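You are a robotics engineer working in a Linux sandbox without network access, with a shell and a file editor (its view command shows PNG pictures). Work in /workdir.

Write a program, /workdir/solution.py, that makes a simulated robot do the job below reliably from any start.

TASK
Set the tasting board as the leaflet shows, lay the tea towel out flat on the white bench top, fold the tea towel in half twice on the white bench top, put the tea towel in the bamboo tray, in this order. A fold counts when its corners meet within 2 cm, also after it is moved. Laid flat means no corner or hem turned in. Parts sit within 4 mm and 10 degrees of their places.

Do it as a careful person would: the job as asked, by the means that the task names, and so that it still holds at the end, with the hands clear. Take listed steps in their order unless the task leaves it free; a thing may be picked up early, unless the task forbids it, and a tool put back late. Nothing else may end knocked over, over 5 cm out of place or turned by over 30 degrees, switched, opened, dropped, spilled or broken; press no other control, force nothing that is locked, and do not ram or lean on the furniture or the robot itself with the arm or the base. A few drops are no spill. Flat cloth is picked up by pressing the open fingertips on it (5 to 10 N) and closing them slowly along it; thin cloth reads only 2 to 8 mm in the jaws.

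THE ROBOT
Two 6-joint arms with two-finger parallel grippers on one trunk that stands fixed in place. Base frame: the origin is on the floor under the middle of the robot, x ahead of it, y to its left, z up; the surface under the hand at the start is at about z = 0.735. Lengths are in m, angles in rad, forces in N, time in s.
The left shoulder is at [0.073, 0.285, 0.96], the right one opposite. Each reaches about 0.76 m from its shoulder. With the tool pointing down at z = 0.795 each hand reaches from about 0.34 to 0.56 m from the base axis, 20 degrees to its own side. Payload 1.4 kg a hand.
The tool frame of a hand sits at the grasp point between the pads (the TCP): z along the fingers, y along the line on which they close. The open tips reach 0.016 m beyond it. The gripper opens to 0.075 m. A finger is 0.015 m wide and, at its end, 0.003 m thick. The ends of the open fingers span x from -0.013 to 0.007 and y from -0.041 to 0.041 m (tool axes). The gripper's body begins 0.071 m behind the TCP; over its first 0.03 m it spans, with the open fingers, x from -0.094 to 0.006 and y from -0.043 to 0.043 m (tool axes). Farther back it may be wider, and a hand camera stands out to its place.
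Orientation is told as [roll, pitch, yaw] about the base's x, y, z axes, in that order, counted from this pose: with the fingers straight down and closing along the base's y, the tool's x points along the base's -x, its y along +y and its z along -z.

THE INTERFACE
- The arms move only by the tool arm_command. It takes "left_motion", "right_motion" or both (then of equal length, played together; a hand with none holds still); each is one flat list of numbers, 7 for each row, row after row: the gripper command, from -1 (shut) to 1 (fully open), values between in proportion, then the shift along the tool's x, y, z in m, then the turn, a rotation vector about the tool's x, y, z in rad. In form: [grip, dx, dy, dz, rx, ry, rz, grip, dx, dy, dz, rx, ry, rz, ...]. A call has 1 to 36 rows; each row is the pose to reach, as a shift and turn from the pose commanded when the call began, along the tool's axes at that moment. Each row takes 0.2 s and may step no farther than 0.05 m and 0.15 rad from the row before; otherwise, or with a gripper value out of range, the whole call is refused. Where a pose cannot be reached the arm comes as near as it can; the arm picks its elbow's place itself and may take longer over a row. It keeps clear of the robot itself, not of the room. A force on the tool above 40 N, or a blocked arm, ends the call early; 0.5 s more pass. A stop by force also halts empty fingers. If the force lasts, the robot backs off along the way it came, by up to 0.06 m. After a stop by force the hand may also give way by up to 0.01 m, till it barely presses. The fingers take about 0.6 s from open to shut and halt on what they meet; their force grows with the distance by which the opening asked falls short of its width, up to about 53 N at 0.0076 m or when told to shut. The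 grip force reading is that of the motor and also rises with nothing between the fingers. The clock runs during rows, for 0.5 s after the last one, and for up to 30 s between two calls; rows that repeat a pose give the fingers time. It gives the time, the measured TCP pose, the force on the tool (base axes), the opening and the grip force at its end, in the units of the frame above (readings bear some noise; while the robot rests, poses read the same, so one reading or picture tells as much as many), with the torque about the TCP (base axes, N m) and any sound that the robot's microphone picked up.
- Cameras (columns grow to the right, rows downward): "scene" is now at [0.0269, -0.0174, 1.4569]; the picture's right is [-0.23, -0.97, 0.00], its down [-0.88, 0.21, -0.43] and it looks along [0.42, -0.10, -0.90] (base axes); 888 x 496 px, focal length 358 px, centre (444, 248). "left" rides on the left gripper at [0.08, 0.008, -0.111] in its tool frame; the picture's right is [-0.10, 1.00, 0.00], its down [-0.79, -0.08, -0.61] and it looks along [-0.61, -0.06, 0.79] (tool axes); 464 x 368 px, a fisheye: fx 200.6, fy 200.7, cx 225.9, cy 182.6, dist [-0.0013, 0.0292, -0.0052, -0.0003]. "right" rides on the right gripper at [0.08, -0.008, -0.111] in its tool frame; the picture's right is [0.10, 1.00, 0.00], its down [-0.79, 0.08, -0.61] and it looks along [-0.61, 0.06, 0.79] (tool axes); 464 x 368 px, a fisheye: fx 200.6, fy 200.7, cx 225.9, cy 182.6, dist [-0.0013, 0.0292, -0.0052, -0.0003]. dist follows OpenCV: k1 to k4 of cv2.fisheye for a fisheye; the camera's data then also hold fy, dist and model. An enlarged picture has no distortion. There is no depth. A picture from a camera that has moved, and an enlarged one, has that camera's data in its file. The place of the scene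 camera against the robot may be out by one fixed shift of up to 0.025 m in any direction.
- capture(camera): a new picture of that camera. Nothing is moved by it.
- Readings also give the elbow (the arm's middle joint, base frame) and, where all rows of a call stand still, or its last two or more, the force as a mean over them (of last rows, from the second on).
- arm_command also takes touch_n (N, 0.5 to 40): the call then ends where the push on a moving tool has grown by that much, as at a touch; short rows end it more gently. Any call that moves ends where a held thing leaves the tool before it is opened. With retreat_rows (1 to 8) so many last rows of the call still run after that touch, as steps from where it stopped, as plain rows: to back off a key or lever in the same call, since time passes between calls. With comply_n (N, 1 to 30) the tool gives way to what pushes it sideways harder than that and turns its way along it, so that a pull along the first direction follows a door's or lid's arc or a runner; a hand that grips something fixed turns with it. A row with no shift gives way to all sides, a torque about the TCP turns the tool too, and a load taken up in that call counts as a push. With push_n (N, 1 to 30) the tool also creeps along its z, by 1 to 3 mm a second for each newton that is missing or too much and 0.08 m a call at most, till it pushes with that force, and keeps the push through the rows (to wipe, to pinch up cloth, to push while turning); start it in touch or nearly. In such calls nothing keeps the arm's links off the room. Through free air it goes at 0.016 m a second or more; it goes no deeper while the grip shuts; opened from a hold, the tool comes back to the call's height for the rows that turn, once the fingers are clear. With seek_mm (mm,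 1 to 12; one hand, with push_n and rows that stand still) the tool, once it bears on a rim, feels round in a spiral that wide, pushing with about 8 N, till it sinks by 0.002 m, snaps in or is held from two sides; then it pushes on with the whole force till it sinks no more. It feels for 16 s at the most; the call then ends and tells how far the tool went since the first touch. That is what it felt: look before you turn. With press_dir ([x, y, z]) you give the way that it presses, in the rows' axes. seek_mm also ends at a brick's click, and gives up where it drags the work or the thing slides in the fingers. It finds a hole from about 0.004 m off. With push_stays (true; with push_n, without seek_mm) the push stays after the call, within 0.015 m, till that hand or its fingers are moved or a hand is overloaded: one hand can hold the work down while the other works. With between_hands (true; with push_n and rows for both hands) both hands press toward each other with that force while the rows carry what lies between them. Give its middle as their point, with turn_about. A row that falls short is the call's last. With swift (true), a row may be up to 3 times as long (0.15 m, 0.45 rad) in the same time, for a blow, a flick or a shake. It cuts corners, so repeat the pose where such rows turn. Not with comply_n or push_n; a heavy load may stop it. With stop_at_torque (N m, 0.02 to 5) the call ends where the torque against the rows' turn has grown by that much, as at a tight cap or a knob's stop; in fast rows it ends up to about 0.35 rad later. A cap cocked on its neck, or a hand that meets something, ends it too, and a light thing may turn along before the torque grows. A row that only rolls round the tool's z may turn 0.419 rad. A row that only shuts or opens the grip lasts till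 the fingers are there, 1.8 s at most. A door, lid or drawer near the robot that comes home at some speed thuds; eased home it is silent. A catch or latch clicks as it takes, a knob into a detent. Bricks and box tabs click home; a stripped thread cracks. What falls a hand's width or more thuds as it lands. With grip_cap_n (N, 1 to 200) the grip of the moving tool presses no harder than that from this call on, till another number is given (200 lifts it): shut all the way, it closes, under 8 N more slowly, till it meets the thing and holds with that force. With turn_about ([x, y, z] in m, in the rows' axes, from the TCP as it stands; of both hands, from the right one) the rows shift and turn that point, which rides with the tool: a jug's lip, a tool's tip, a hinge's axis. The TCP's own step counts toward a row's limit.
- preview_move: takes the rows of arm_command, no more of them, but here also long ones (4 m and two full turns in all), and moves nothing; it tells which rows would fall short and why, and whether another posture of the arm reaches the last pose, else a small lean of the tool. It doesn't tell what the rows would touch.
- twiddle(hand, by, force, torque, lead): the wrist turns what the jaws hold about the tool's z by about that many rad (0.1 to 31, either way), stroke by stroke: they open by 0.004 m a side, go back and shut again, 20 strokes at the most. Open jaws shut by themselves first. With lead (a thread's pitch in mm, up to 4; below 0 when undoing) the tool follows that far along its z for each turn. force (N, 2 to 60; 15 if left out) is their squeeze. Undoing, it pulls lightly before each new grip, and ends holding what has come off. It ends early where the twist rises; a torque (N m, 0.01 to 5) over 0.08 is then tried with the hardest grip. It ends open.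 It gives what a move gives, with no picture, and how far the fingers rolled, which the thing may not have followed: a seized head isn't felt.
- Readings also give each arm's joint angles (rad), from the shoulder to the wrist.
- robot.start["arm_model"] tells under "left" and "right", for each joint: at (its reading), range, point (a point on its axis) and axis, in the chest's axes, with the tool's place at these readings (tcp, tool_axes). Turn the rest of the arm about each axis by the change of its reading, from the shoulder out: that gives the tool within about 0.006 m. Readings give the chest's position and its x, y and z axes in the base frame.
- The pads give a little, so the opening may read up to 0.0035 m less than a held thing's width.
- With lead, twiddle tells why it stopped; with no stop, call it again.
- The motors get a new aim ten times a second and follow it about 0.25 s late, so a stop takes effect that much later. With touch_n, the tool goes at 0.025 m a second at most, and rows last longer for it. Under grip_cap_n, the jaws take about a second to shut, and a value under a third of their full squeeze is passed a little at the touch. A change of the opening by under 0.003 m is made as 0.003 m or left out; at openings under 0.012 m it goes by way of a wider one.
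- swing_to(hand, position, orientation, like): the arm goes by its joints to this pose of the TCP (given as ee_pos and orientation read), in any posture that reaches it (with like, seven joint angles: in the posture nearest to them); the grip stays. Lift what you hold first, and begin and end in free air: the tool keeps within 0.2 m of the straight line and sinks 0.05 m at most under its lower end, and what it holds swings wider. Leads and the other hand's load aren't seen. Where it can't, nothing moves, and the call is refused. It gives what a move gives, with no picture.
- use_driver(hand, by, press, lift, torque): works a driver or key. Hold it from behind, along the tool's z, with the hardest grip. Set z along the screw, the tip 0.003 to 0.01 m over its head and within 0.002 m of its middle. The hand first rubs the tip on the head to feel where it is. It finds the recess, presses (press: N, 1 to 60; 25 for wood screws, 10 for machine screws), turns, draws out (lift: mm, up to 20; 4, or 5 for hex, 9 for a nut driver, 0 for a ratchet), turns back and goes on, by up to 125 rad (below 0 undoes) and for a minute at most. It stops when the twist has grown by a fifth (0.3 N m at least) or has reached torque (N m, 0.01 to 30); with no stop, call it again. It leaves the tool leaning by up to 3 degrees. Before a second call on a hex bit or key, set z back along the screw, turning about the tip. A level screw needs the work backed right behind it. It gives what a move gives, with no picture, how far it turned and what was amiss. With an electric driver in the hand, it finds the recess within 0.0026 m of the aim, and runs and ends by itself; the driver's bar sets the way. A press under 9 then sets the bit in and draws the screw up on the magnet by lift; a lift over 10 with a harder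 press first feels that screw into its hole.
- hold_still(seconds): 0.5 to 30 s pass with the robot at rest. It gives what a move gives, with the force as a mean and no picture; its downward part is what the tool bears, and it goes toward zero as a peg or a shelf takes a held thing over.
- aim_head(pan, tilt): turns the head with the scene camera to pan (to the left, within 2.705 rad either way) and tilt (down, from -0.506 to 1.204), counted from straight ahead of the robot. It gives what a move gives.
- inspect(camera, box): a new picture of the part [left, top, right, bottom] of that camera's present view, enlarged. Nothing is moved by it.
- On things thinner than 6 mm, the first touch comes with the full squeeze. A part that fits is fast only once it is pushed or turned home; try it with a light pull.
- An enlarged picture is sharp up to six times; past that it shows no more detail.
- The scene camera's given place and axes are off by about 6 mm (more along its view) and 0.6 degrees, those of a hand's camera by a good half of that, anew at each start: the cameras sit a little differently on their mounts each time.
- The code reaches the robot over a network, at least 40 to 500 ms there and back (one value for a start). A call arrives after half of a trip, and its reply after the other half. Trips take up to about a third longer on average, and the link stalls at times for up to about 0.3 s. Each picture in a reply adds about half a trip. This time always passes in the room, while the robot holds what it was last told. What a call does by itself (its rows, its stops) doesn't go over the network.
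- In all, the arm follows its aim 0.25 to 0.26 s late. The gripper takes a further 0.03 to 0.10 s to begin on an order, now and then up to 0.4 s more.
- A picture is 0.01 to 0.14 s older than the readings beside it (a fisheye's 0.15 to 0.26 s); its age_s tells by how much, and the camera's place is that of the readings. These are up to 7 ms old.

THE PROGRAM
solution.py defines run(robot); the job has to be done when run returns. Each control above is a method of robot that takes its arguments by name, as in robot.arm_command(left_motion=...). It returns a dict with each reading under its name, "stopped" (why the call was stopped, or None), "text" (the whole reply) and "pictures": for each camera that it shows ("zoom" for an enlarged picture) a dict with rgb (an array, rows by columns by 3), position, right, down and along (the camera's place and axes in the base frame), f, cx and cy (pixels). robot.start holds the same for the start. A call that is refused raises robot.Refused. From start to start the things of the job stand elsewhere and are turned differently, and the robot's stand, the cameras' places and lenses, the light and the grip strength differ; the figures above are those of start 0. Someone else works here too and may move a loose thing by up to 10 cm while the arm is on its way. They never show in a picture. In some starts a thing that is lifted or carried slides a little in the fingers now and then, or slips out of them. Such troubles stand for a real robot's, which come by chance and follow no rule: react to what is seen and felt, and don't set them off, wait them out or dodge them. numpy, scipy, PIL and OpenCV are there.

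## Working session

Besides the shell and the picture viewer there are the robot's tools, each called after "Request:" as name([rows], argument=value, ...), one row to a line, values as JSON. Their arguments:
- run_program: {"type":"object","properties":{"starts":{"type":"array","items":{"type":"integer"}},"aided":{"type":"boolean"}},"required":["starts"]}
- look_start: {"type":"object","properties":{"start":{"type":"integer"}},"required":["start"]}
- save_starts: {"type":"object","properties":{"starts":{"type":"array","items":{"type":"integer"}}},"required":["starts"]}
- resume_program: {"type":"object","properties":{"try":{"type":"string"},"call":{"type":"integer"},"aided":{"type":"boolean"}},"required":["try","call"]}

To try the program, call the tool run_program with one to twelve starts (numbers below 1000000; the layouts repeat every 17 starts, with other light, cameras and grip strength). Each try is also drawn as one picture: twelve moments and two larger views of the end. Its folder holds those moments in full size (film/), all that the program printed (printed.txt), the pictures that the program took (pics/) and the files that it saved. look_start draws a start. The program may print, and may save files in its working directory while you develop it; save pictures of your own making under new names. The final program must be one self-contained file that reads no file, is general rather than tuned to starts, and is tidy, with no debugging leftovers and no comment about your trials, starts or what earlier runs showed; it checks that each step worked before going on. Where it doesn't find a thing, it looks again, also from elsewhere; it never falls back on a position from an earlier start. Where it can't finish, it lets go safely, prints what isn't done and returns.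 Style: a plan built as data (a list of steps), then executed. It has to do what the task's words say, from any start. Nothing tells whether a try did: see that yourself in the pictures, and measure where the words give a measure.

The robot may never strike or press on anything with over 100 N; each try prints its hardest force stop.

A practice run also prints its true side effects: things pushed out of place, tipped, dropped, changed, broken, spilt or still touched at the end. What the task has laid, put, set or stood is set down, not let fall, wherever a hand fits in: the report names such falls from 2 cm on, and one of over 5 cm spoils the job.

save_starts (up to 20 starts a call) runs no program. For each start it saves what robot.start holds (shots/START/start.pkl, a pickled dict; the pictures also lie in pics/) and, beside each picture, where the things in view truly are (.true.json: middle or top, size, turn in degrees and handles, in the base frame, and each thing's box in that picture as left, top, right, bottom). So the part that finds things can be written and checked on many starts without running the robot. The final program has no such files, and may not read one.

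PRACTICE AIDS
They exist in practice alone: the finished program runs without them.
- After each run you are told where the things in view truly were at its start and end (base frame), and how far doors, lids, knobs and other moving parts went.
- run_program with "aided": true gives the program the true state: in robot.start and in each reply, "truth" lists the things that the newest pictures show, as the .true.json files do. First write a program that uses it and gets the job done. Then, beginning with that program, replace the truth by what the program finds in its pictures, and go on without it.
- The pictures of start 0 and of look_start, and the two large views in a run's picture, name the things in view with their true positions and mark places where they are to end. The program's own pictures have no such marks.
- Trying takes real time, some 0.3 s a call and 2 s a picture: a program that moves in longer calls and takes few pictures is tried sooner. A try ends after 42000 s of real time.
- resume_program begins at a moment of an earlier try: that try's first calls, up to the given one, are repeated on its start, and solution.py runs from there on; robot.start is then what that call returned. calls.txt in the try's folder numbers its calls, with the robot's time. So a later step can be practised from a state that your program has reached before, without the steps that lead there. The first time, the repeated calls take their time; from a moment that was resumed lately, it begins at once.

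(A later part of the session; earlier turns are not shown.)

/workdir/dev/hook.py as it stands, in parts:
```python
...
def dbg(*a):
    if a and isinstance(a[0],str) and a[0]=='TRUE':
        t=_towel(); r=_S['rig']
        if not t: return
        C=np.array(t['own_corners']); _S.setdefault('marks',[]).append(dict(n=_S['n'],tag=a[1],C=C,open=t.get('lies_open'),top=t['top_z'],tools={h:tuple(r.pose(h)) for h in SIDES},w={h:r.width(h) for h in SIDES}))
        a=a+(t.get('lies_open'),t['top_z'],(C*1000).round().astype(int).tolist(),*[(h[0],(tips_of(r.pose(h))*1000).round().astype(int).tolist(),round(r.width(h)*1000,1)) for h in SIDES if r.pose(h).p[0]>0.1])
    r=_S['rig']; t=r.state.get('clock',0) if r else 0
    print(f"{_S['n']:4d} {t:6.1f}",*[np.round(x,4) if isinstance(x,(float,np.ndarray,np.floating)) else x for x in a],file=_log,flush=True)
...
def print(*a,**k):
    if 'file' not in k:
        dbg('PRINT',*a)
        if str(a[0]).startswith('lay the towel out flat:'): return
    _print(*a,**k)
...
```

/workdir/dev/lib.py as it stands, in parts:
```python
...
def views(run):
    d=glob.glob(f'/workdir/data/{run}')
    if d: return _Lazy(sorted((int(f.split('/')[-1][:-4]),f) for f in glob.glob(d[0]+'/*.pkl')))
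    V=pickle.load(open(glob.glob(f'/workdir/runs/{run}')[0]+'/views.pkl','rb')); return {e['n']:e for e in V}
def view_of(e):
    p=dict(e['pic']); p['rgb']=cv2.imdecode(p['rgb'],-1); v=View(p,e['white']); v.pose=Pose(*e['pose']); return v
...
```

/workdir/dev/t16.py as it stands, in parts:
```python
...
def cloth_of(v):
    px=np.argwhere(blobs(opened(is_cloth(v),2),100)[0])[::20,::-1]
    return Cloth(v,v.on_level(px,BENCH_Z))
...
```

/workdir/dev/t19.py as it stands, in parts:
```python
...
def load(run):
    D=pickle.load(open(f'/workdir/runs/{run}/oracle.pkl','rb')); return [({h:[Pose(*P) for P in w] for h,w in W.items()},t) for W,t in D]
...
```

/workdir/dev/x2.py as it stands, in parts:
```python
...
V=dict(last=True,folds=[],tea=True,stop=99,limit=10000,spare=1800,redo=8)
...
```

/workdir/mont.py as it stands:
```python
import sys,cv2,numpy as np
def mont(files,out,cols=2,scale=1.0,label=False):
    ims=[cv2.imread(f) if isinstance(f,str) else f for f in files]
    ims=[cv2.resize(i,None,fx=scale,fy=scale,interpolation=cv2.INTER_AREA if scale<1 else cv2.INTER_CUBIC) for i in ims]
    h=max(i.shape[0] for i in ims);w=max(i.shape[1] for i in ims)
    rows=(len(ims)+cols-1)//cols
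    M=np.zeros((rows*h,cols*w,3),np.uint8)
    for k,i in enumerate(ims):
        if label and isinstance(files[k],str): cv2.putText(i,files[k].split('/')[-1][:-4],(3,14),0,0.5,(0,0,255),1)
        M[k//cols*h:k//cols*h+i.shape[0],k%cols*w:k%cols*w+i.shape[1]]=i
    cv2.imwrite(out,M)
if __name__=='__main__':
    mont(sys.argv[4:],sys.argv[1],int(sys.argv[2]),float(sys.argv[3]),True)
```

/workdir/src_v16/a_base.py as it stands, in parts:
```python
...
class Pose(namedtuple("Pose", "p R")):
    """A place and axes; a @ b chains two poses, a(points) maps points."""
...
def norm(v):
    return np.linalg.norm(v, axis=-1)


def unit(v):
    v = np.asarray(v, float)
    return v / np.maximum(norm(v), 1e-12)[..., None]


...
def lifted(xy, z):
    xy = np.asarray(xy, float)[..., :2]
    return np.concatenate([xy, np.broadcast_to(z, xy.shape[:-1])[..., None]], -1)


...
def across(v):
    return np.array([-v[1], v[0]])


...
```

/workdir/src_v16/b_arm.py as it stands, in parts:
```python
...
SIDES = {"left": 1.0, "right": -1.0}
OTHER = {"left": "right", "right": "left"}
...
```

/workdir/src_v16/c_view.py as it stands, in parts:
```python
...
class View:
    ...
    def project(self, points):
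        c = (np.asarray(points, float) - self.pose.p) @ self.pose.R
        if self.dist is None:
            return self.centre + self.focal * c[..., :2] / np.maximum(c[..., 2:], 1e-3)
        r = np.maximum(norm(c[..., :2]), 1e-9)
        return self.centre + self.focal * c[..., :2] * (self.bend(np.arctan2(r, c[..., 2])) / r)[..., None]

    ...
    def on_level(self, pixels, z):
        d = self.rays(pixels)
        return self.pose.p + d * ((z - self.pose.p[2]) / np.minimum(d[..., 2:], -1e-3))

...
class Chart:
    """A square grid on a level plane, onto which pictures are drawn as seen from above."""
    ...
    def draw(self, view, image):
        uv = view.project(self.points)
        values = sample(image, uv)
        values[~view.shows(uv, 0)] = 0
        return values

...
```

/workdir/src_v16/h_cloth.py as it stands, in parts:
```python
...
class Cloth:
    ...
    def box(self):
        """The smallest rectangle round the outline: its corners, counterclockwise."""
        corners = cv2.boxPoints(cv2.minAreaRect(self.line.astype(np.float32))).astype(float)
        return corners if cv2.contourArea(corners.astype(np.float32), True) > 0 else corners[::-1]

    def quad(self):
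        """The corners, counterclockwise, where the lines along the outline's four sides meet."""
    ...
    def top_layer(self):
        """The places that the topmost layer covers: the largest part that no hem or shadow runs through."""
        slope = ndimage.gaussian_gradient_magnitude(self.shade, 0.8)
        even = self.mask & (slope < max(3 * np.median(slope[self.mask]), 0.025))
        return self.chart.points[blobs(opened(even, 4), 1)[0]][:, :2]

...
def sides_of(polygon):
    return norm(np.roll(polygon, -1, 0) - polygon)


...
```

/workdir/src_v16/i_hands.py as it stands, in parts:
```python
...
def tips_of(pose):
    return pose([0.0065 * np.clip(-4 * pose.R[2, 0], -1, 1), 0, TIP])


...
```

```bash
cd /workdir/dev; cat u4.py; python3 u4.py 072 2>&1 | cut -c1-260
```

```text
from lib import *
# fold-2 pinch analysis: corners along (u) and across (v) relative to the loose-side tips
f=lambda v:','.join('%d'%round(x) for x in v)
for d in sorted(glob.glob('/workdir/runs/'+sys.argv[1]+'*')):
    try: M=pickle.load(open(d+'/marks.pkl','rb'))
    except Exception: continue
    for i,m in enumerate(M):
        if m['tag']!='gathered' or len(M)<i+9 or M[i+2]['tag']!='lifted' or M[i+8]['tag']!='look': continue
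        P=M[i-1]; h=max(SIDES,key=lambda h:P['w'][h]); T={k:tips_of(Pose(*P['tools'][k])) for k in SIDES}; v=unit((T[h]-T[OTHER[h]])[:2]); u=across(v)*np.sign(across(v)[0])
        o=np.argsort(P['C'][:,:2]@u); o=list(o[:2][np.argsort(-P['C'][o[:2],2])])+list(o[2:][np.argsort(P['C'][o[2:],2])])
        U=lambda m:(m['C'][o,:2]-tips_of(Pose(*m['tools'][h]))[:2])@u*1e3
        Vv=lambda m:(m['C'][o,:2]-tips_of(Pose(*m['tools'][h]))[:2])@v*1e3
        E=M[i+8]['C'][o]; L=M[i+5]; v2=unit((L['tools'][h][0]-L['tools'][OTHER[h]][0])[:2]); u2=across(v2)*np.sign(across(v2)[0]); e=(E-E.mean(0))*1e3
        dh=[(M[i+1]['tools'][k][0]-P['tools'][k][0])[:2]@u*1e3 for k in(h,OTHER[h])]
        print(d[-3:],m['n'],'u',f(U(P)),'v',f(Vv(P)),'| shut',f(U(M[i+1])),'v',f(Vv(M[i+1])),'hand',f(dh),'w%.1f,%.1f'%(M[i+1]['w'][h]*1e3,M[i+1]['w'][OTHER[h]]*1e3),'| hung v',f(Vv(M[i+3])),'| end u',f(e[:,:2]@u2),'v',f(e[:,:2]@v2),'z',f(E[:,2]*1e3-735))
262 699 u -155,-154,132,133 v 11,12,19,21 | shut -122,-119,104,97 v 28,29,38,40 hand 0,1 w3.8,5.3 | hung v 17,15,25,26 | end u -5,8,2,-5 v -1,-9,6,5 z 1,3,7,7
262 1189 u -146,-147,133,136 v 19,16,14,15 | shut -116,-115,98,100 v 34,34,32,33 hand 0,-1 w4.6,2.4 | hung v 20,13,15,15 | end u -7,3,3,0 v 3,-5,2,1 z 2,3,6,8
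264 1214 u -147,-141,142,136 v 14,9,7,7 | shut -111,-109,109,100 v 35,29,18,20 hand 3,0 w3.9,3.0 | hung v 11,5,7,9 | end u -3,6,6,-9 v 3,-4,0,1 z 1,3,5,9
264 1959 u -144,-139,145,143 v 15,12,4,9 | shut -112,-107,116,112 v 26,22,14,16 hand -1,1 w4.2,3.3 | hung v 12,6,1,-2 | end u -4,0,2,2 v 8,2,-4,-6 z 1,9,9,16
264 2874 u -144,-141,137,139 v 10,12,12,16 | shut -112,-110,107,109 v 23,25,29,31 hand 0,-1 w4.5,3.0 | hung v 11,9,12,18 | end u -2,3,0,0 v -2,-3,0,5 z 2,3,4,12
265 897 u -144,-147,140,143 v 14,10,18,19 | shut -109,-113,102,102 v 31,29,43,45 hand 2,2 w3.9,5.3 | hung v 14,2,25,26 | end u -9,13,0,-4 v 4,-13,4,5 z 3,10,3,4
266 1055 u -139,-138,142,144 v 17,12,21,17 | shut -97,-98,86,100 v 40,34,39,40 hand 2,2 w4.2,4.5 | hung v 44,12,29,20 | end u -33,8,2,23 v 17,-21,3,2 z 2,1,11,13
266 1734 u -141,-145,104,127 v 17,14,-73,-34 | shut -107,-112,85,104 v 33,33,-65,-17 hand 2,1 w4.8,3.1 | hung v 23,23,11,17 | end u -9,2,4,3 v 3,1,-3,-1 z 1,4,4,6
266 2807 u -146,-144,138,139 v 1,2,14,11 | shut -111,-110,92,106 v 16,17,41,33 hand -1,4 w4.2,2.8 | hung v 5,5,19,-2 | end u -1,6,-11,6 v -2,-3,12,-7 z 1,9,1,10
267 1128 u -160,-161,126,126 v 19,17,30,31 | shut -122,-123,100,99 v 40,39,37,38 hand 0,1 w4.4,3.0 | hung v 20,22,4,19 | end u -10,-2,14,-3 v 6,7,-15,2 z 4,6,1,10
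267 2113 u -162,-159,129,125 v 16,15,23,27 | shut -127,-124,101,94 v 35,34,43,44 hand -1,2 w4.6,1.8 | hung v 14,17,22,19 | end u -4,5,3,-4 v -6,-6,7,5 z 1,2,7,9
269 868 u -153,-148,136,135 v -9,-12,5,12 | shut -116,-112,100,78 v 13,12,25,31 hand 1,0 w3.9,3.6 | hung v -2,-6,-2,13 | end u -3,7,7,-12 v -2,-6,-1,8 z 2,1,3,4
270 635 u -152,-148,134,129 v 1,-2,12,19 | shut -118,-115,99,78 v 21,20,28,40 hand 2,1 w4.2,4.2 | hung v 10,6,6,22 | end u -2,8,10,-16 v -1,-3,-5,9 z 3,3,4,7
270 1098 u -153,-151,133,134 v -4,-5,6,9 | shut -122,-120,100,97 v 9,9,22,25 hand 1,2 w3.5,2.6 | hung v -4,-13,-8,3 | end u -12,-3,14,0 v 5,-5,-3,3 z 1,1,6,8
270 2534 u -147,-153,135,136 v 9,6,19,21 | shut -116,-121,104,105 v 19,20,36,38 hand 1,0 w3.8,2.6 | hung v 10,12,20,26 | end u -9,6,3,0 v -2,-4,2,5 z 1,3,1,8
271 1433 u -152,-154,131,132 v 0,-3,18,11 | shut -119,-120,95,98 v 21,19,34,30 hand 0,1 w5.0,3.1 | hung v 1,-15,3,-1 | end u -7,9,-3,2 v 2,-10,6,3 z 1,1,14,15
272 2942 u -148,-148,136,136 v 7,7,21,22 | shut -114,-119,100,99 v 28,25,39,39 hand 2,-1 w3.8,2.9 | hung v 22,-5,17,17 | end u -15,23,4,-13 v 12,-22,3,7 z 1,10,5,5
273 2496 u -146,-149,140,139 v -3,-2,8,11 | shut -110,-112,104,97 v 27,29,18,24 hand 5,-6 w3.7,2.9 | hung v 3,7,3,16 | end u -4,6,8,-11 v -6,1,-4,9 z 4,1,2,7
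```

```bash
cd /workdir/dev; cat > y1.py <<'E'
import sys,re,glob,ast,numpy as np
def mm(C):
    C=np.array(C,float); D=np.linalg.norm(C[:,None]-C,axis=2); return int(round(D.max())),int(round(max(D[0,1],D[1,2],D[2,3],D[3,0])))
for d in sorted(sum((glob.glob('/workdir/runs/'+a+'*') for a in sys.argv[1:]),[])):
    on=False; step=''; last=None
    for l in open(d+'/dbg.txt'):
        w=l.split()
        if len(w)<3 or not w[0].isdigit(): continue
        if w[2]=='STEP':
            step=' '.join(w[3:]); first=True
            if on and step.startswith(('lay','check the board')): on=False; print()
        elif w[2]=='TRUE' and w[3]=='gathered':
            if on: print()
            on=True; print(d[-12:-9],d[-3:],w[0],end=': ')
        elif on and w[2]=='TRUE':
            C=ast.literal_eval(re.findall(r'\[\[-?\d+, -?\d+, -?\d+\].*?\]\]',l)[0])
            if w[3]=='look' and first: print({'iron':'fold','turn':'iron','put':'slid','check':'tray'}.get(step.split()[0],'?'),'%d/%d'%mm(C),'n'+w[0],end=' | '); first=False
            elif step.startswith('fold') and w[3] in('hung','laid') or step.startswith('put') and w[3] in('shut','laid'): print(w[3],mm(C)[0],end=' ')
        elif on and w[2]=='APART': print('APART',' '.join(w[3:6]),end=' ')
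        elif on and w[2]=='PRINT' and 'meet' in l: print('REJ',end=' ')
    if on: print()
E
python3 y1.py 072
```

```text
072 262 699: hung 42 laid 17 ? 19/16 n720 | fold 19/16 n723 | iron 19/15 n763 | slid 19/15 n786 | shut 22 laid 38 tray 38/29 n811 | APART 0.0396 [0.166 0.159 REJ 
072 262 1189: hung 23 laid 13 ? 13/13 n1208 | fold 13/13 n1211 | iron 13/13 n1264 | slid 13/13 n1283 | shut 13 laid 10 tray 9/8 n1308 | APART 0.0115 [0.15 0.154 
072 264 1214: hung 33 laid 17 ? 16/15 n1233 | fold 16/15 n1236 | iron 16/13 n1268 | slid 14/11 n1289 | shut 17 laid 17 tray 17/16 n1314 | APART 0.0195 [0.154 0.154 
072 264 1959: hung 39 laid 20 ? 21/21 n1978 | fold 21/21 n1981 | iron 15/15 n2013 | slid 14/14 n2034 | shut 14 laid 13 tray 14/14 n2059 | APART 0.015 [0.159 0.152 
072 264 2874: hung 31 laid 13 ? 12/12 n2893 | fold 12/12 n2896 | iron 14/14 n2930 | slid 15/14 n2953 | shut 17 laid 23 tray 22/22 n2978 | APART 0.0167 [0.152 0.16 
072 265 897: hung 38 laid 29 ? 30/30 n916 | fold 30/30 n919 | iron 28/28 n953 | slid 27/27 n972 | shut 27 laid 23 
072 266 1055: hung 50 laid 63 ? 59/56 n1074 | fold 59/56 n1077 | REJ 
072 266 1734: hung 30 laid 14 ? 14/13 n1753 | fold 14/13 n1756 | iron 14/14 n1788 | slid 13/12 n1807 | shut 10 laid 15 tray 17/15 n1832 | APART 0.0234 [0.148 0.161 REJ 
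072 266 2807: hung 39 laid 25 ? 27/27 n2826 | fold 27/27 n2829 | iron 30/30 n2868 | REJ 
072 267 1128: hung 24 laid 32 ? 31/27 n1147 | fold 31/27 n1150 | iron 31/27 n1184 | slid 31/28 n1207 | shut 31 laid 24 tray 24/23 n1232 | APART 0.017 [0.156 0.155 
072 267 2113: hung 36 laid 16 ? 16/14 n2132 | fold 16/14 n2135 | iron 17/16 n2169 | slid 17/15 n2188 | shut 18 laid 15 tray 15/14 n2213 | REJ 
072 269 868: hung 42 laid 28 ? 24/21 n887 | fold 24/21 n890 | iron 28/23 n924 | slid 29/23 n943 | shut 39 laid 42 
072 270 635: hung 24 laid 29 ? 30/30 n654 | fold 30/30 n657 | iron 29/29 n689 | slid 28/28 n708 | shut 28 shut 28 shut 28 shut 29 
072 270 1098: hung 29 laid 27 ? 28/18 n1117 | fold 28/18 n1120 | iron 26/16 n1152 | slid 26/16 n1191 | shut 26 shut 26 laid 17 tray 18/16 n1241 | APART 0.0123 [0.156 0.153 
072 270 2534: hung 41 laid 14 ? 15/15 n2553 | fold 15/15 n2556 | iron 15/15 n2590 | slid 14/14 n2609 | shut 13 laid 13 tray 13/11 n2634 | APART 0.0085 [0.156 0.152 
072 271 1433: hung 39 laid 24 ? 24/20 n1452 | fold 24/20 n1455 | iron 24/20 n1487 | slid 24/19 n1506 | shut 24 laid 20 tray 20/16 n1531 | APART 0.0107 [0.153 0.154 
072 272 2942: hung 42 laid 51 ? 52/52 n2961 | fold 52/52 n2964 | iron 45/45 n2996 | slid 45/45 n3015 | shut 45 laid 44 
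072 273 2496: hung 23 laid 24 ? 24/24 n2515 | fold 24/24 n2518 | iron 27/27 n2550 | 
```

```bash
cd /workdir/runs; awk '$1>=880 && $1<=970' 072_start273/dbg.txt | grep -v "cloth seen\|survey\|hover\|tip seen\|stance" | cut -c1-250 | tail -50
```

```text
 880 1369.1 pressed right -2.9403 [-2.003  0.142 -0.412] [0.7, 0.6, 10.7]
 880 1369.1 TRUE pressed 0.51 0.747 [[588, -201, 736], [556, 92, 736], [552, 97, 736], [584, -195, 738]] ('r', [543, -169, 737], 12.1)
 900 1404.5 PREVIEW ok
 909 1419.7 pressed left -2.0825 [ 2.54  -1.695  0.   ] [4.9, -3.1, 9.7]
 909 1419.7 TRUE pressed 0.51 0.747 [[582, -200, 736], [557, 91, 736], [553, 96, 736], [581, -197, 738]] ('l', [523, 54, 737], 12.1)
 928 1449.7 PRINT iron_co  0.51 [4 6] n928 t2719
 928 1449.7 STEP turn the towel lengthwise
 928 1449.7 lengthwise (0.0, -0.03) 0.3 -1.0
 932 1467.1 TRUE look 0.51 0.747 [[583, -197, 736], [547, 90, 736], [545, 96, 736], [582, -194, 738]]
 932 1467.1 FOLDED 1 [0.297 0.151 0.3   0.15 ] [0.301 0.153 0.301 0.153] [0.001 0.003 0.01  0.009] 0.5285
 932 1467.1 slide right 4.9279 -1.279 [ 0.498 -0.059] [ 0.434 -0.097  0.753] 0.111
 941 1483.9 pressed right 0.3531 [2.018 3.049 0.   ] [-0.2, -1.0, 7.4]
 941 1483.9 TRUE pressed 0.51 0.747 [[583, -197, 736], [547, 90, 736], [545, 96, 736], [582, -194, 738]] ('r', [501, -55, 737], 73.9)
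 942 1486.9 TRUE slid [5.8, 2.7, 3.9] [-0.02, 0.06, 0.05] 0.51 0.746 [[523, -231, 736], [488, 53, 736], [486, 59, 736], [522, -228, 738]] ('r', [438, -90, 738], 73.9)
 943 1491.8 TRUE slid [-1.4, 1.9, 10.0] [0.1, -0.24, 0.1] 0.5 0.745 [[330, -215, 736], [585, -86, 736], [590, -82, 736], [332, -213, 738]] ('r', [428, -87, 736], 73.9)
 948 1499.6 TRUE look 0.51 0.746 [[325, -215, 736], [585, -90, 736], [589, -86, 736], [328, -213, 738]]
 948 1499.6 FOLDED 1 [0.298 0.148 0.301 0.147] [0.15  0.304 0.15  0.304] [0.001 0.004 0.006 0.011] 0.5194
 948 1499.6 PRINT turn_le  0.51 [4 6] n948 t2786
 948 1499.6 STEP fold the towel in half again
 951 1499.6 TRUE look 0.51 0.746 [[325, -215, 736], [585, -90, 736], [589, -86, 736], [328, -213, 738]]
 951 1499.6 FOLDED 1 [0.298 0.149 0.301 0.147] [0.15  0.304 0.15  0.304] [0.001 0.004 0.006 0.012] 0.5196
 951 1499.6 lengthwise (0.0, -0.03) 0.3 -1.0
 954 1499.6 TRUE look 0.51 0.746 [[325, -215, 736], [585, -90, 736], [589, -86, 736], [328, -213, 738]]
 954 1499.6 FOLDED 1 [0.298 0.149 0.301 0.147] [0.15  0.304 0.15  0.304] [0.001 0.004 0.006 0.011] 0.5195
 954 1499.6  
 954 1499.6 PRINT fold the towel in half again: the towel had to be moved within reach
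 957 1499.6 TRUE look 0.51 0.746 [[325, -215, 736], [585, -90, 736], [589, -86, 736], [328, -213, 738]]
 957 1499.6 FOLDED 1 [0.298 0.149 0.301 0.146] [0.15  0.304 0.15  0.304] [0.001 0.003 0.006 0.011] 0.5196
 957 1499.6 lengthwise (0.0, -0.03) 0.3 -1.0
 960 1499.6 TRUE look 0.51 0.746 [[325, -215, 736], [585, -90, 736], [589, -86, 736], [328, -213, 738]]
 960 1499.6 FOLDED 1 [0.298 0.148 0.301 0.147] [0.15  0.304 0.15  0.304] [0.001 0.004 0.006 0.011] 0.5196
 960 1499.6  
 960 1499.6 PRINT fold the towel in half again: the towel had to be moved within reach
 963 1499.6 TRUE look 0.51 0.746 [[325, -215, 736], [585, -90, 736], [589, -86, 736], [328, -213, 738]]
 963 1499.6 FOLDED 1 [0.298 0.149 0.301 0.147] [0.15  0.304 0.15  0.304] [0.001 0.004 0.006 0.012] 0.5195
 963 1499.6 lengthwise (0.0, -0.03) 0.3 -1.0
 966 1499.6 TRUE look 0.51 0.746 [[325, -215, 736], [585, -90, 736], [589, -86, 736], [328, -213, 738]]
 966 1499.6 FOLDED 1 [0.298 0.149 0.301 0.147] [0.15  0.304 0.15  0.304] [0.001 0.004 0.006 0.011] 0.5195
 966 1499.6  
 966 1499.6 PRINT fold the towel in half again: the towel had to be moved within reach
 966 1499.6 PRINT fold_ag FAILED 0.51 [4 6] n966 t2858
 966 1499.6 STEP lay the towel out flat
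 969 1499.6 TRUE look 0.51 0.746 [[325, -215, 736], [585, -90, 736], [589, -86, 736], [328, -213, 738]]
 969 1499.6 PREVIEW ok
 969 1499.6 PREVIEW ok
 969 1499.6 pair 0.2301 0.7389 0.5857 ('left', [0.518, 0.005], -0.28, np.float64(0.86)) ('right', [0.336, -0.178], -0.36, np.float64(0.86))
 969 1499.6 LAY lay_out 0.011
```

```bash
cd /workdir/dev; cat > y2.py <<'E'
from lib import *
f=lambda v:','.join('%3d'%round(x) for x in v)
for d in sorted(glob.glob('/workdir/runs/'+sys.argv[1]+'*')):
    try: M=pickle.load(open(d+'/marks.pkl','rb'))
    except Exception: continue
    for i,m in enumerate(M):
        if m['tag']!='gathered' or len(M)<i+9 or M[i+2]['tag']!='lifted' or M[i+8]['tag']!='look': continue
        P=M[i-1]; h=max(SIDES,key=lambda h:P['w'][h]); T={k:tips_of(Pose(*P['tools'][k])) for k in SIDES}; v=unit((T[h]-T[OTHER[h]])[:2]); u=across(v)*np.sign(across(v)[0])
        o=np.argsort(P['C'][:,:2]@u); o=list(o[:2][np.argsort(-P['C'][o[:2],2])])+list(o[2:][np.argsort(P['C'][o[2:],2])])
        U=lambda m:(m['C'][o,:2]-P['C'][o,:2])@u*1e3*[1,1,-1,-1]
        Z=lambda m:m['C'][o,2]*1e3-735
        E=M[i+8]['C'][o]; L=M[i+5]; v2=unit((L['tools'][h][0]-L['tools'][OTHER[h]][0])[:2]); u2=across(v2)*np.sign(across(v2)[0]); e=(E-E.mean(0))*1e3
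        print(d[-3:],'%4d'%m['n'],h[0],'z',f(Z(P)),'| gath',f(U(m)),'z',f(Z(m)),'| shut',f(U(M[i+1])),'| end t',f(e[:,:2]@(u2-v2)/1.414),'r',f(e[:,:2]@(u2+v2)/1.414),'%d'%(norm(E[:,None]-E).max()*1e3))
E
python3 y2.py 072; cat full.py
```

```text
262  699 l z   4,  1,  3,  6 | gath  28, 29, 23, 26 z   4,  1,  4,  5 | shut  33, 35, 28, 36 | end t  -2, 12, -2, -7 r  -4, -1,  6, -1 19
262 1189 l z   4,  1,  2,  4 | gath  27, 30, 33, 34 z   2,  1,  3,  5 | shut  29, 32, 36, 37 | end t  -7,  6,  1,  0 r  -3, -1,  4,  1 12
264 1214 l z   1,  1,  3,  5 | gath  35, 34, 27, 28 z   1,  1,  3,  6 | shut  39, 35, 31, 34 | end t  -4,  7,  4, -7 r   0,  1,  4, -5 16
264 1959 r z   2,  1,  1, 10 | gath  30, 31, 33, 34 z   2,  1,  1, 10 | shut  31, 31, 30, 32 | end t  -8, -2,  4,  5 r   3,  1, -1, -3 20
264 2874 r z   1,  1,  1,  8 | gath  29, 28, 32, 31 z   2,  1,  1,  7 | shut  32, 31, 30, 30 | end t  -1,  4,  0, -3 r  -3,  0, -1,  3 12
265  897 r z   3,  1,  1,  1 | gath  32, 31, 33, 34 z   3,  1,  1,  2 | shut  37, 36, 36, 39 | end t -10, 19, -3, -6 r  -4,  0,  3,  1 29
266 1055 r z   9,  6,  6,  7 | gath  34, 33, 38, 34 z   9,  6,  7,  7 | shut  44, 42, 53, 42 | end t -35, 21, -1, 15 r -12, -9,  3, 18 59
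266 1734 r z   3,  2,  1,  5 | gath  36, 34, 18, 22 z   4,  2,  1,  5 | shut  37, 35, 17, 21 | end t  -8,  0,  5,  3 r  -4,  2,  1,  1 14
266 2807 l z   8,  1,  1,  1 | gath  26, 26, 34, 33 z   8,  1,  1,  1 | shut  33, 32, 48, 34 | end t   0,  6,-16,  9 r  -2,  2,  1,  0 27
267 1128 l z   2,  1,  1,  5 | gath  29, 29, 33, 32 z   2,  1,  1,  4 | shut  38, 38, 26, 27 | end t -11, -6, 20, -3 r  -3,  4,  0,  0 31
267 2113 l z  10,  1,  2,  3 | gath  30, 30, 30, 32 z  10,  1,  2,  4 | shut  34, 34, 28, 32 | end t   2,  8, -3, -7 r  -7, -1,  7,  0 16
269  868 r z   4,  1,  1,  4 | gath  32, 32, 33, 34 z   4,  1,  1,  3 | shut  38, 37, 35, 56 | end t  -1,  9,  6,-14 r  -3,  1,  5, -3 23
270  635 r z   1,  1,  1,  4 | gath  30, 30, 28, 29 z   2,  1,  1,  3 | shut  35, 35, 33, 49 | end t  -1,  8, 11,-18 r  -2,  3,  4, -5 30
270 1098 r z   4,  2,  1,  2 | gath  26, 26, 26, 29 z   3,  1,  1,  2 | shut  31, 31, 32, 36 | end t -12,  2, 12, -2 r  -5, -5,  8,  3 27
270 2534 l z   2,  1,  1,  8 | gath  30, 31, 32, 32 z   3,  1,  1,  8 | shut  32, 33, 30, 30 | end t  -5,  7,  1, -3 r  -8,  1,  4,  3 15
271 1433 r z  11,  7,  8,  8 | gath  32, 32, 34, 32 z  10,  6,  8,  8 | shut  34, 35, 36, 33 | end t  -6, 13, -6, -1 r  -4, -1,  2,  3 23
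272 2942 l z  11,  1,  1,  3 | gath  28, 28, 33, 34 z  11,  1,  1,  4 | shut  36, 30, 34, 35 | end t -19, 32,  1,-14 r  -2,  1,  5, -4 51
273 2496 l z   3,  1,  1,  5 | gath  34, 33, 27, 28 z   3,  1,  1,  5 | shut  41, 41, 31, 38 | end t   2,  4,  9,-14 r  -7,  5,  3, -1 24
from lib import *
# full.py cols W run:n,n  whole pictures with true corners
ims=[]; W=int(sys.argv[2])
for a in sys.argv[3:]:
    run,ns=a.split(':'); V=views(run+'*')
    for n in ns.split(','):
        k=min(V,key=lambda k:abs(k-int(n))); e=V[k]; v=view_of(e); im=np.clip(np.clip(v.rgb[...,::-1],0,9)**0.8*290,0,255).astype(np.uint8)
        s=W/im.shape[1]; im=cv2.resize(im,None,fx=s,fy=s,interpolation=cv2.INTER_AREA if s<1 else cv2.INTER_CUBIC)
        t=[x for x in e['truth'] or [] if x['name']=='tea towel' and 'own_corners' in x]
        if t:
            for i,p in enumerate(v.project(t[0]['own_corners'])*s):
                if np.abs(p).max()<3000: cv2.circle(im,(int(p[0]),int(p[1])),2,(0,0,255),-1); cv2.putText(im,'ABCD'[i],(int(p[0])+4,int(p[1])-4),0,.45,(0,0,255),1)
        H=int(W*0.8); im=im[max(0,(im.shape[0]-H)//2):][:H]; im=np.pad(im,((0,H-im.shape[0]),(0,0),(0,0)))
        cv2.putText(im,f"{run} {k} {e['cam']}",(3,14),0,.5,(0,0,255),1); ims.append(im)
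mont(ims,'../pics/a.png',int(sys.argv[1]),1)
```

```bash
cd /workdir/dev; cat > y3.py <<'E'
from lib import *
ims=[]; which=sys.argv[2]
for d in sorted(glob.glob('/workdir/runs/'+sys.argv[1]+'*')):
    M=pickle.load(open(d+'/marks.pkl','rb')); V=views(d.split('/')[-1])
    for i,m in enumerate(M):
        if m['tag']!='gathered' or len(M)<i+9 or M[i+2]['tag']!='lifted' or M[i+8]['tag']!='look': continue
        P=M[i-1]; h=max(SIDES,key=lambda h:P['w'][h]); E=M[i+8]['C']; err=norm(E[:,None]-E).max()*1e3
        n=m['n'] if which=='g' else M[i+3]['n']
        if len(sys.argv)>3: h=OTHER[h]
        k=[k for k in V if n-4<=k<=n and V[k]['cam']==h][-1]; e=V[k]; v=view_of(e)
        im=np.clip(np.clip(v.rgb[...,::-1],0,9)**0.7*300,0,255).astype(np.uint8)
        c=v.project(tips_of(Pose(*e['tools'][h]))); s=3.0; W=250; H=330
        A=np.array([[s,0,W/2-s*c[0]],[0,s,H*0.62-s*c[1]]]); im=cv2.warpAffine(im,A,(W,H),flags=cv2.INTER_CUBIC)
        cv2.putText(im,f"{d[-3:]} {m['n']} {h[0]} {err:.0f}",(3,14),0,.55,(0,0,255),2); ims.append((err,im))
mont([i for _,i in sorted(ims,key=lambda x:x[0])],'../pics/a.png',6,1)
E
python3 y3.py 072 g
```

```text
(no output)
```

View /workdir/pics/a.png

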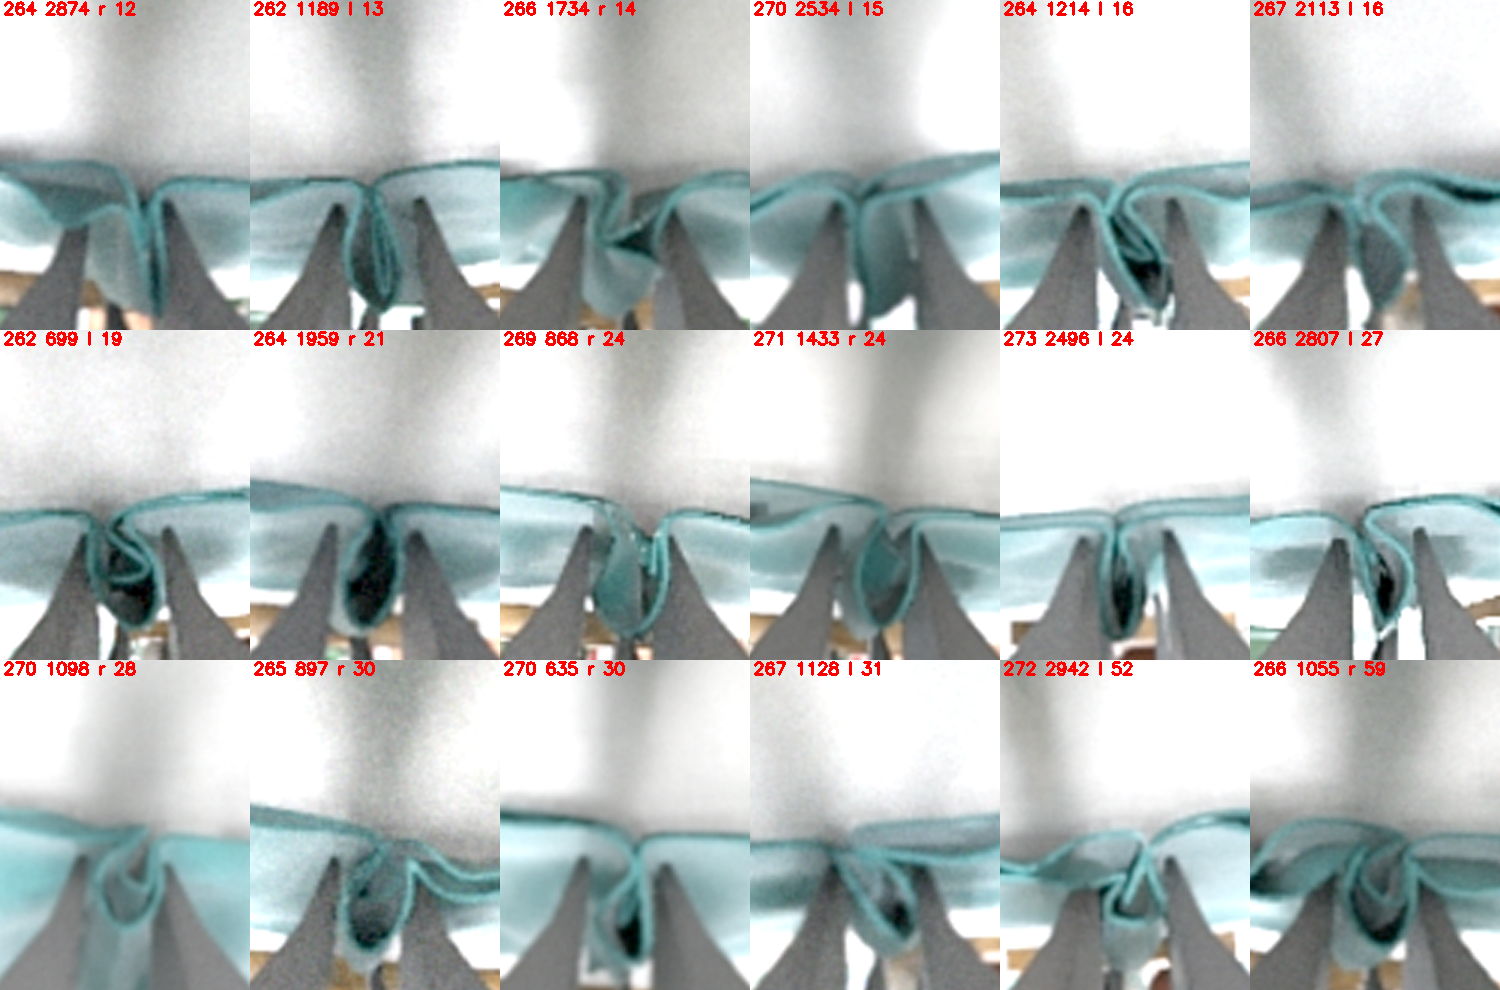

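```bash
cd /workdir/dev; cat v3.py; cat w4.py; cat v4.py; cat lib.py | head -40; ls -la *.pkl
```

```text
from lib import *
from t16 import cloth_of
import re
# collects twice-folded looks: view, true corners
out=[]
for run in sys.argv[2:]:
  for d in sorted(glob.glob('/workdir/runs/'+run+'*')):
    name=d.split('/')[-1]
    if not glob.glob('/workdir/data/'+name): continue
    V=views(name); step=''; last=None
    for l in open(d+'/dbg.txt'):
        w=l.split()
        if len(w)<4: continue
        if w[2]=='STEP': step=' '.join(w[3:])
        if w[2]=='FOLDED':
            e=V[int(w[0])]; t=[x for x in e['truth'] or [] if x['name']=='tea towel' and 'own_corners' in x]
            if not t: continue
            C=np.array(t[0]['own_corners'])
            if last is not None and np.abs(C-last).max()<0.002: continue
            last=C; e={k:e[k] for k in('pic','white','pose')}; out.append(dict(name=name,n=int(w[0]),folds=int(w[3]),step=step,e=e,C=C,top=t[0]['top_z'],open=t[0]['lies_open']))
pickle.dump(out,open(sys.argv[1],'wb')); print(len(out),sum(o['folds']==2 for o in out))
from lib import *
from t16 import cloth_of
D=[o for o in pickle.load(open('folded.pkl','rb')) if o['folds']==2 and 'check' in o['step']]
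for o in D:
    v=view_of(o['e']); c=cloth_of(v); q=c.quad(); C=o['C']; k=np.argmin(norm(q-C[:,:2].mean(0)))
    o['r']=(round(norm(C[:,None]-C).max()*1e3),round(1e3*norm(c.top_layer()-q[k]).min()),round(sides_of(c.box()).max()*1e3),int(C[:,2].max()*1e3-735))
print(sorted(o['r'] for o in D))
import lib,json,time
exec(open('x2.py').read().split('class TimeUp')[0]); exec(open('mockbot.py').read())
for s in range(17):
    rb,job=setup(s); P=choose_place(job); co=P(lifted(SQUARE*TOWEL_SIDE/2,0.0))
    print(s,P.p[:2].round(2),round(P.yaw,1),'reach %.2f'%norm((co-[shoulder(h) for h in('right','right','left','left')])[:,:2]).max(),'room %.3f'%Room(job.blocks()).distance(P(lifted(border_of(SQUARE*TOWEL_SIDE/2),0.))).min(),end='; ')
from lib import *
from t16 import cloth_of
f=lambda v:','.join('%d'%round(x) for x in v)
D=[o for o in pickle.load(open('folded.pkl','rb')) if o['folds']==2]
ims=[]; S=240
for o in D:
    C=o['C']; o['d']=norm(C[:,None]-C).max()*1e3; o['d2']=norm((C[:,None]-C)[...,:2]).max()*1e3
D=[o for o in D if o['d']<45]
D=[o for o in D if ('check' in o['step'])==(sys.argv[1]=='t') and ('check' in o['step'] or 'put' in o['step'])]
for o in sorted(D,key=lambda o:o['d2']):
    v=view_of(o['e']); c=cloth_of(v); q=c.quad(); C=o['C']; k=np.argmin(norm(q-C[:,:2].mean(0))); q=np.roll(q,-k,0)
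    print(o['name'][-3:],o['n'],o['step'][:8],'d %d d2 %d'%(o['d'],o['d2']),'z',f(np.sort(C[:,2])*1e3-735),'sides',f(sides_of(q)*1e3),'box',f(sides_of(c.box())[:2]*1e3),'miss',f(c.misses(q)*1e3),'area %.3f'%(c.area/TOWEL_SIDE**2))
    mid=q.mean(0); R=0.1; g=np.linspace(R,-R,S); P=np.stack([*np.meshgrid(mid[0]+g,mid[1]+g,indexing='ij'),np.full((S,S),0.738)],-1)
    uv=v.project(P.reshape(-1,3)).reshape(S,S,2).astype(np.float32); im=cv2.remap(cv2.GaussianBlur(v.rgb.astype(np.float32),(0,0),0.8),uv[...,0],uv[...,1],cv2.INTER_CUBIC)[...,::-1]
    im=np.clip(im*330,0,255).astype(np.uint8).copy(); cv2.putText(im,'%s %d: %d/%d'%(o['name'][-3:],o['n'],o['d'],o['d2']),(3,14),0,.5,(0,0,255),1)
    cv2.circle(im,tuple(int(t) for t in ((mid+R-q[0])/(2*R)*S)[::-1]),3,(0,0,255),-1); ims.append(im)
mont(ims,'../pics/a.png',7,1)
import glob as _g
def dbg(*a): print('   #',*[np.round(x,4) if isinstance(x,(float,np.ndarray,np.floating)) else x for x in a])
for _f in sorted(_g.glob('/workdir/src/*.py')):
    exec(compile(open(_f).read(),_f,'exec'))
import pickle,sys,glob
sys.path.insert(0,'/workdir')
from mont import mont
np.set_printoptions(precision=4,suppress=True,linewidth=170)
def bgr(v): return np.clip(v.rgb[...,::-1]*200,0,255).astype(np.uint8).copy()
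def dots(im,uv,c=(0,0,255),r=1):
    for p in np.asarray(uv).reshape(-1,2):
        if np.all(np.abs(p)<5000): cv2.circle(im,(int(round(p[0]*16)),int(round(p[1]*16))),int(r*16),c,-1,cv2.LINE_AA,4)
    return im
def tr(e,name): return [t for t in e['truth'] if t['name']==name and 'centre' in t]
class _Lazy(dict):
    def __getitem__(s,k): return pickle.load(open(dict.__getitem__(s,k),'rb'))
    def items(s): return ((k,s[k]) for k in s)
def views(run):
    d=glob.glob(f'/workdir/data/{run}')
    if d: return _Lazy(sorted((int(f.split('/')[-1][:-4]),f) for f in glob.glob(d[0]+'/*.pkl')))
    V=pickle.load(open(glob.glob(f'/workdir/runs/{run}')[0]+'/views.pkl','rb')); return {e['n']:e for e in V}
def view_of(e):
    p=dict(e['pic']); p['rgb']=cv2.imdecode(p['rgb'],-1); v=View(p,e['white']); v.pose=Pose(*e['pose']); return v
def calls(name):
    f=open(f'/workdir/data/{name}/calls.pks','rb'); C={}
    while True:
        try: c=pickle.load(f); C[c['n']]=c
        except Exception: return C
-rw-r--r-- 1 agent agent    36985 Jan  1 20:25 d7.pkl
-rw-r--r-- 1 agent agent 84439659 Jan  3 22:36 folded.pkl
-rw-r--r-- 1 agent agent   125546 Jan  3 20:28 k8.pkl
-rw-r--r-- 1 agent agent      540 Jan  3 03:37 keep_037_start208.pkl
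-rw-r--r-- 1 agent agent      540 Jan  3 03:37 keep_037_start217.pkl
-rw-r--r-- 1 agent agent      540 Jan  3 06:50 keep_037_start220.pkl
-rw-r--r-- 1 agent agent    32122 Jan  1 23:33 pin.pkl
-rw-r--r-- 1 agent agent    64099 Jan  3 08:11 roll.pkl
-rw-r--r-- 1 agent agent    15162 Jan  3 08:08 t60.pkl
-rw-r--r-- 1 agent agent        5 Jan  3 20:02 u1_062.pkl
-rw-r--r-- 1 agent agent 15243458 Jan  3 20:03 u1_064.pkl
```

```bash
cd /workdir/dev; python3 v3.py folded72.pkl 072; cat > y4.py <<'E'
from lib import *
from t16 import cloth_of
D=[o for f in sys.argv[2:] for o in pickle.load(open(f,'rb')) if o['folds']==2]
ims=[]; S=250
for o in D:
    C=o['C']; o['d']=norm(C[:,None]-C).max()*1e3; o['d2']=norm((C[:,None]-C)[...,:2]).max()*1e3
D=[o for o in D if o['d']<45]
D=[o for o in D if ('check' in o['step'] or 'put' in o['step']) and not (o['name'][-3:]=='270' and o['n'] in range(730,830))]
for o in sorted(D,key=lambda o:o['d']):
    v=view_of(o['e']); c=cloth_of(v); q=c.quad(); C=o['C']; k=np.argmin(norm(q-C[:,:2].mean(0))); q=np.roll(q,-k,0)
    a=unit(q[0]-q[1]); b=across(a)*np.sign(across(a)@(q[0]-q[3])); R=float(sys.argv[1]); g=np.linspace(0.012,0.012-R,S)
    P=lifted((q[0]+g[:,None,None]*a+g[None,:,None]*b).reshape(-1,2),0.736)
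    uv=v.project(P).reshape(S,S,2).astype(np.float32); im=cv2.remap(cv2.GaussianBlur(v.rgb.astype(np.float32),(0,0),0.8),uv[...,0],uv[...,1],cv2.INTER_CUBIC)[...,::-1]
    im=np.clip(im*330,0,255).astype(np.uint8).copy(); cv2.putText(im,'%s %d: %d/%d'%(o['name'][-3:],o['n'],o['d'],o['d2']),(90,S-8),0,.5,(0,0,255),1)
    T=np.array([v.on_level(p,0.736)[:2] for p in v.project(C)])
    for p,z in zip(T,C[:,2]): 
        xy=((0.012-np.array([(p-q[0])@b,(p-q[0])@a]))/R*S).astype(int); cv2.circle(im,tuple(map(int,xy)),2,(0,0,255),-1); cv2.putText(im,'%d'%(z*1e3-735),(int(xy[0])+3,int(xy[1])),0,.35,(0,0,255),1)
    ims.append(im)
mont(ims,'../pics/a.png',7,1)
E
python3 y4.py 0.1 folded72.pkl
```

```text
151 65
```

View /workdir/pics/a.png

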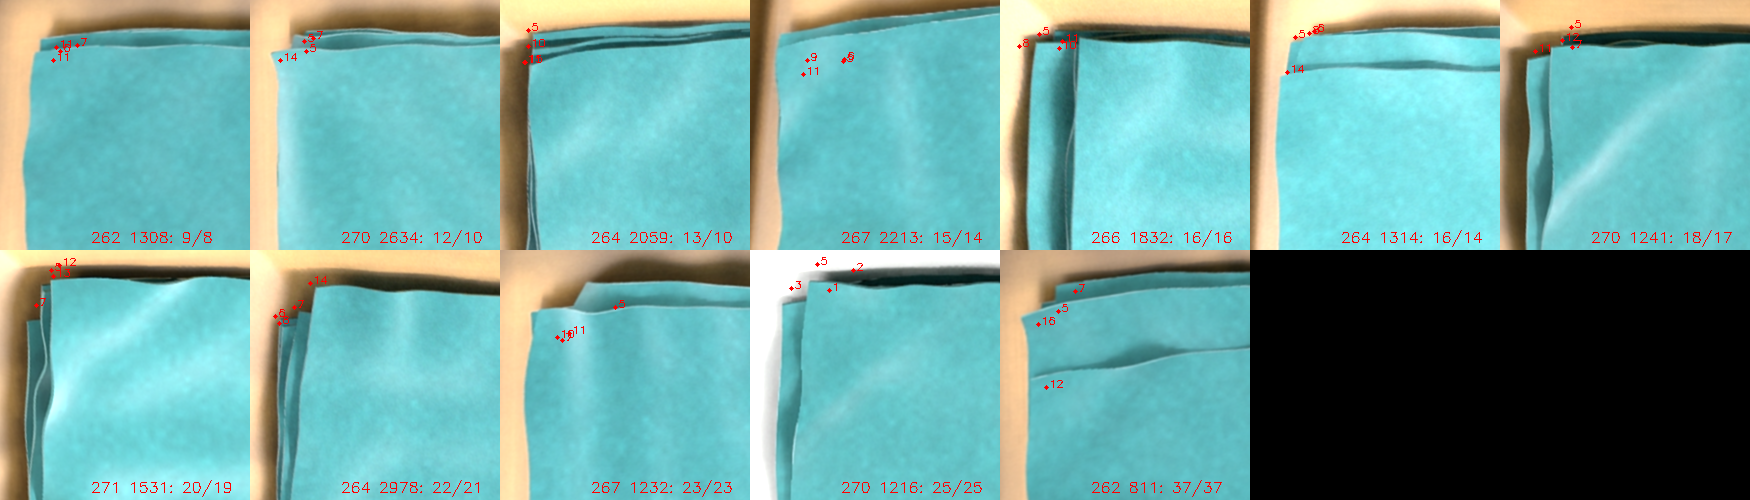

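```bash
cd /workdir/dev; cat t16.py | head -12; grep -n "def outline" -A8 ../src/c_view.py; grep -n "teal" ../src/c_view.py | head; cat > y5.py <<'E'
from lib import *
from t16 import cloth_of
D=[o for f in ('folded.pkl','folded72.pkl') for o in pickle.load(open(f,'rb')) if o['folds']==2]
out=[]
for o in D:
    C=o['C']; o['d']=norm(C[:,None]-C).max()*1e3; o['d2']=norm((C[:,None]-C)[...,:2]).max()*1e3
    if o['d']>70: continue
    v=view_of(o['e']); c=cloth_of(v); q=c.quad(); k=np.argmin(norm(q-C[:,:2].mean(0))); q=np.roll(q,-k,0)
    ch=Chart(q[0]+0.03*unit(q[2]-q[0]),0.06,0.0005,0.738)
    out.append(dict(name=o['name'][:3]+'/'+o['name'][-3:],n=o['n'],step=o['step'],d=o['d'],d2=o['d2'],C=C,q=q,line=c.line,top=c.top_layer().astype(np.float32),box=sides_of(c.box()),top_z=o['top'],
      rgb=np.stack([ch.draw(v,v.rgb[...,k].astype(np.float32)) for k in range(3)],-1).astype(np.float16),teal=ch.draw(v,v.teal).astype(np.float16),light=ch.draw(v,v.light).astype(np.float16),mid=q[0]+0.03*unit(q[2]-q[0]),
      T=np.array([v.on_level(p,0.738)[:2] for p in v.project(C)])))
pickle.dump(out,open('tips.pkl','wb')); print(len(out))
E
time python3 y5.py
```

```text
from lib import *
def cloth_of(v):
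    px=np.argwhere(blobs(opened(is_cloth(v),2),100)[0])[::20,::-1]
    return Cloth(v,v.on_level(px,BENCH_Z))
def draw(c,C=None,label='',size=380,view=None):
    im=np.clip(c.chart.draw(view,view.rgb)[...,::-1]*250,0,255).astype(np.uint8); n=im.shape[0]; k=size/n
    im=np.ascontiguousarray(cv2.resize(im,(size,size),interpolation=cv2.INTER_AREA if k<1 else cv2.INTER_LINEAR).transpose(1,0,2)[::-1,::-1])
    px=lambda p:(size-1-c.chart.cells(p)*k)[...,::-1]
    for q in c.corners():
        u=px(q.point).astype(int); col=(0,0,255) if q.trust>0.4 else (255,0,0)
        cv2.circle(im,tuple(u.tolist()),2,col,-1)
        if q.trust>0.08: cv2.putText(im,f'{q.trust*100:.0f}',(int(u[0])+4,int(u[1])-4),0,.45,col,1)
123:def outline(mask):
124-    contours = cv2.findContours(mask.astype(np.uint8), cv2.RETR_EXTERNAL, cv2.CHAIN_APPROX_NONE)[0]
125-    return max(contours, key=cv2.contourArea)[:, 0].astype(float)
126-
127-
128-def disc(radius):
129-    return cv2.getStructuringElement(cv2.MORPH_ELLIPSE, (2 * int(radius) + 1,) * 2)
130-
131-
24:        self.teal = (g - r - np.maximum(3 * off_hue, -off_hue)) / total
137
real	0m6.782s
user	0m6.832s
sys	0m0.345s
```

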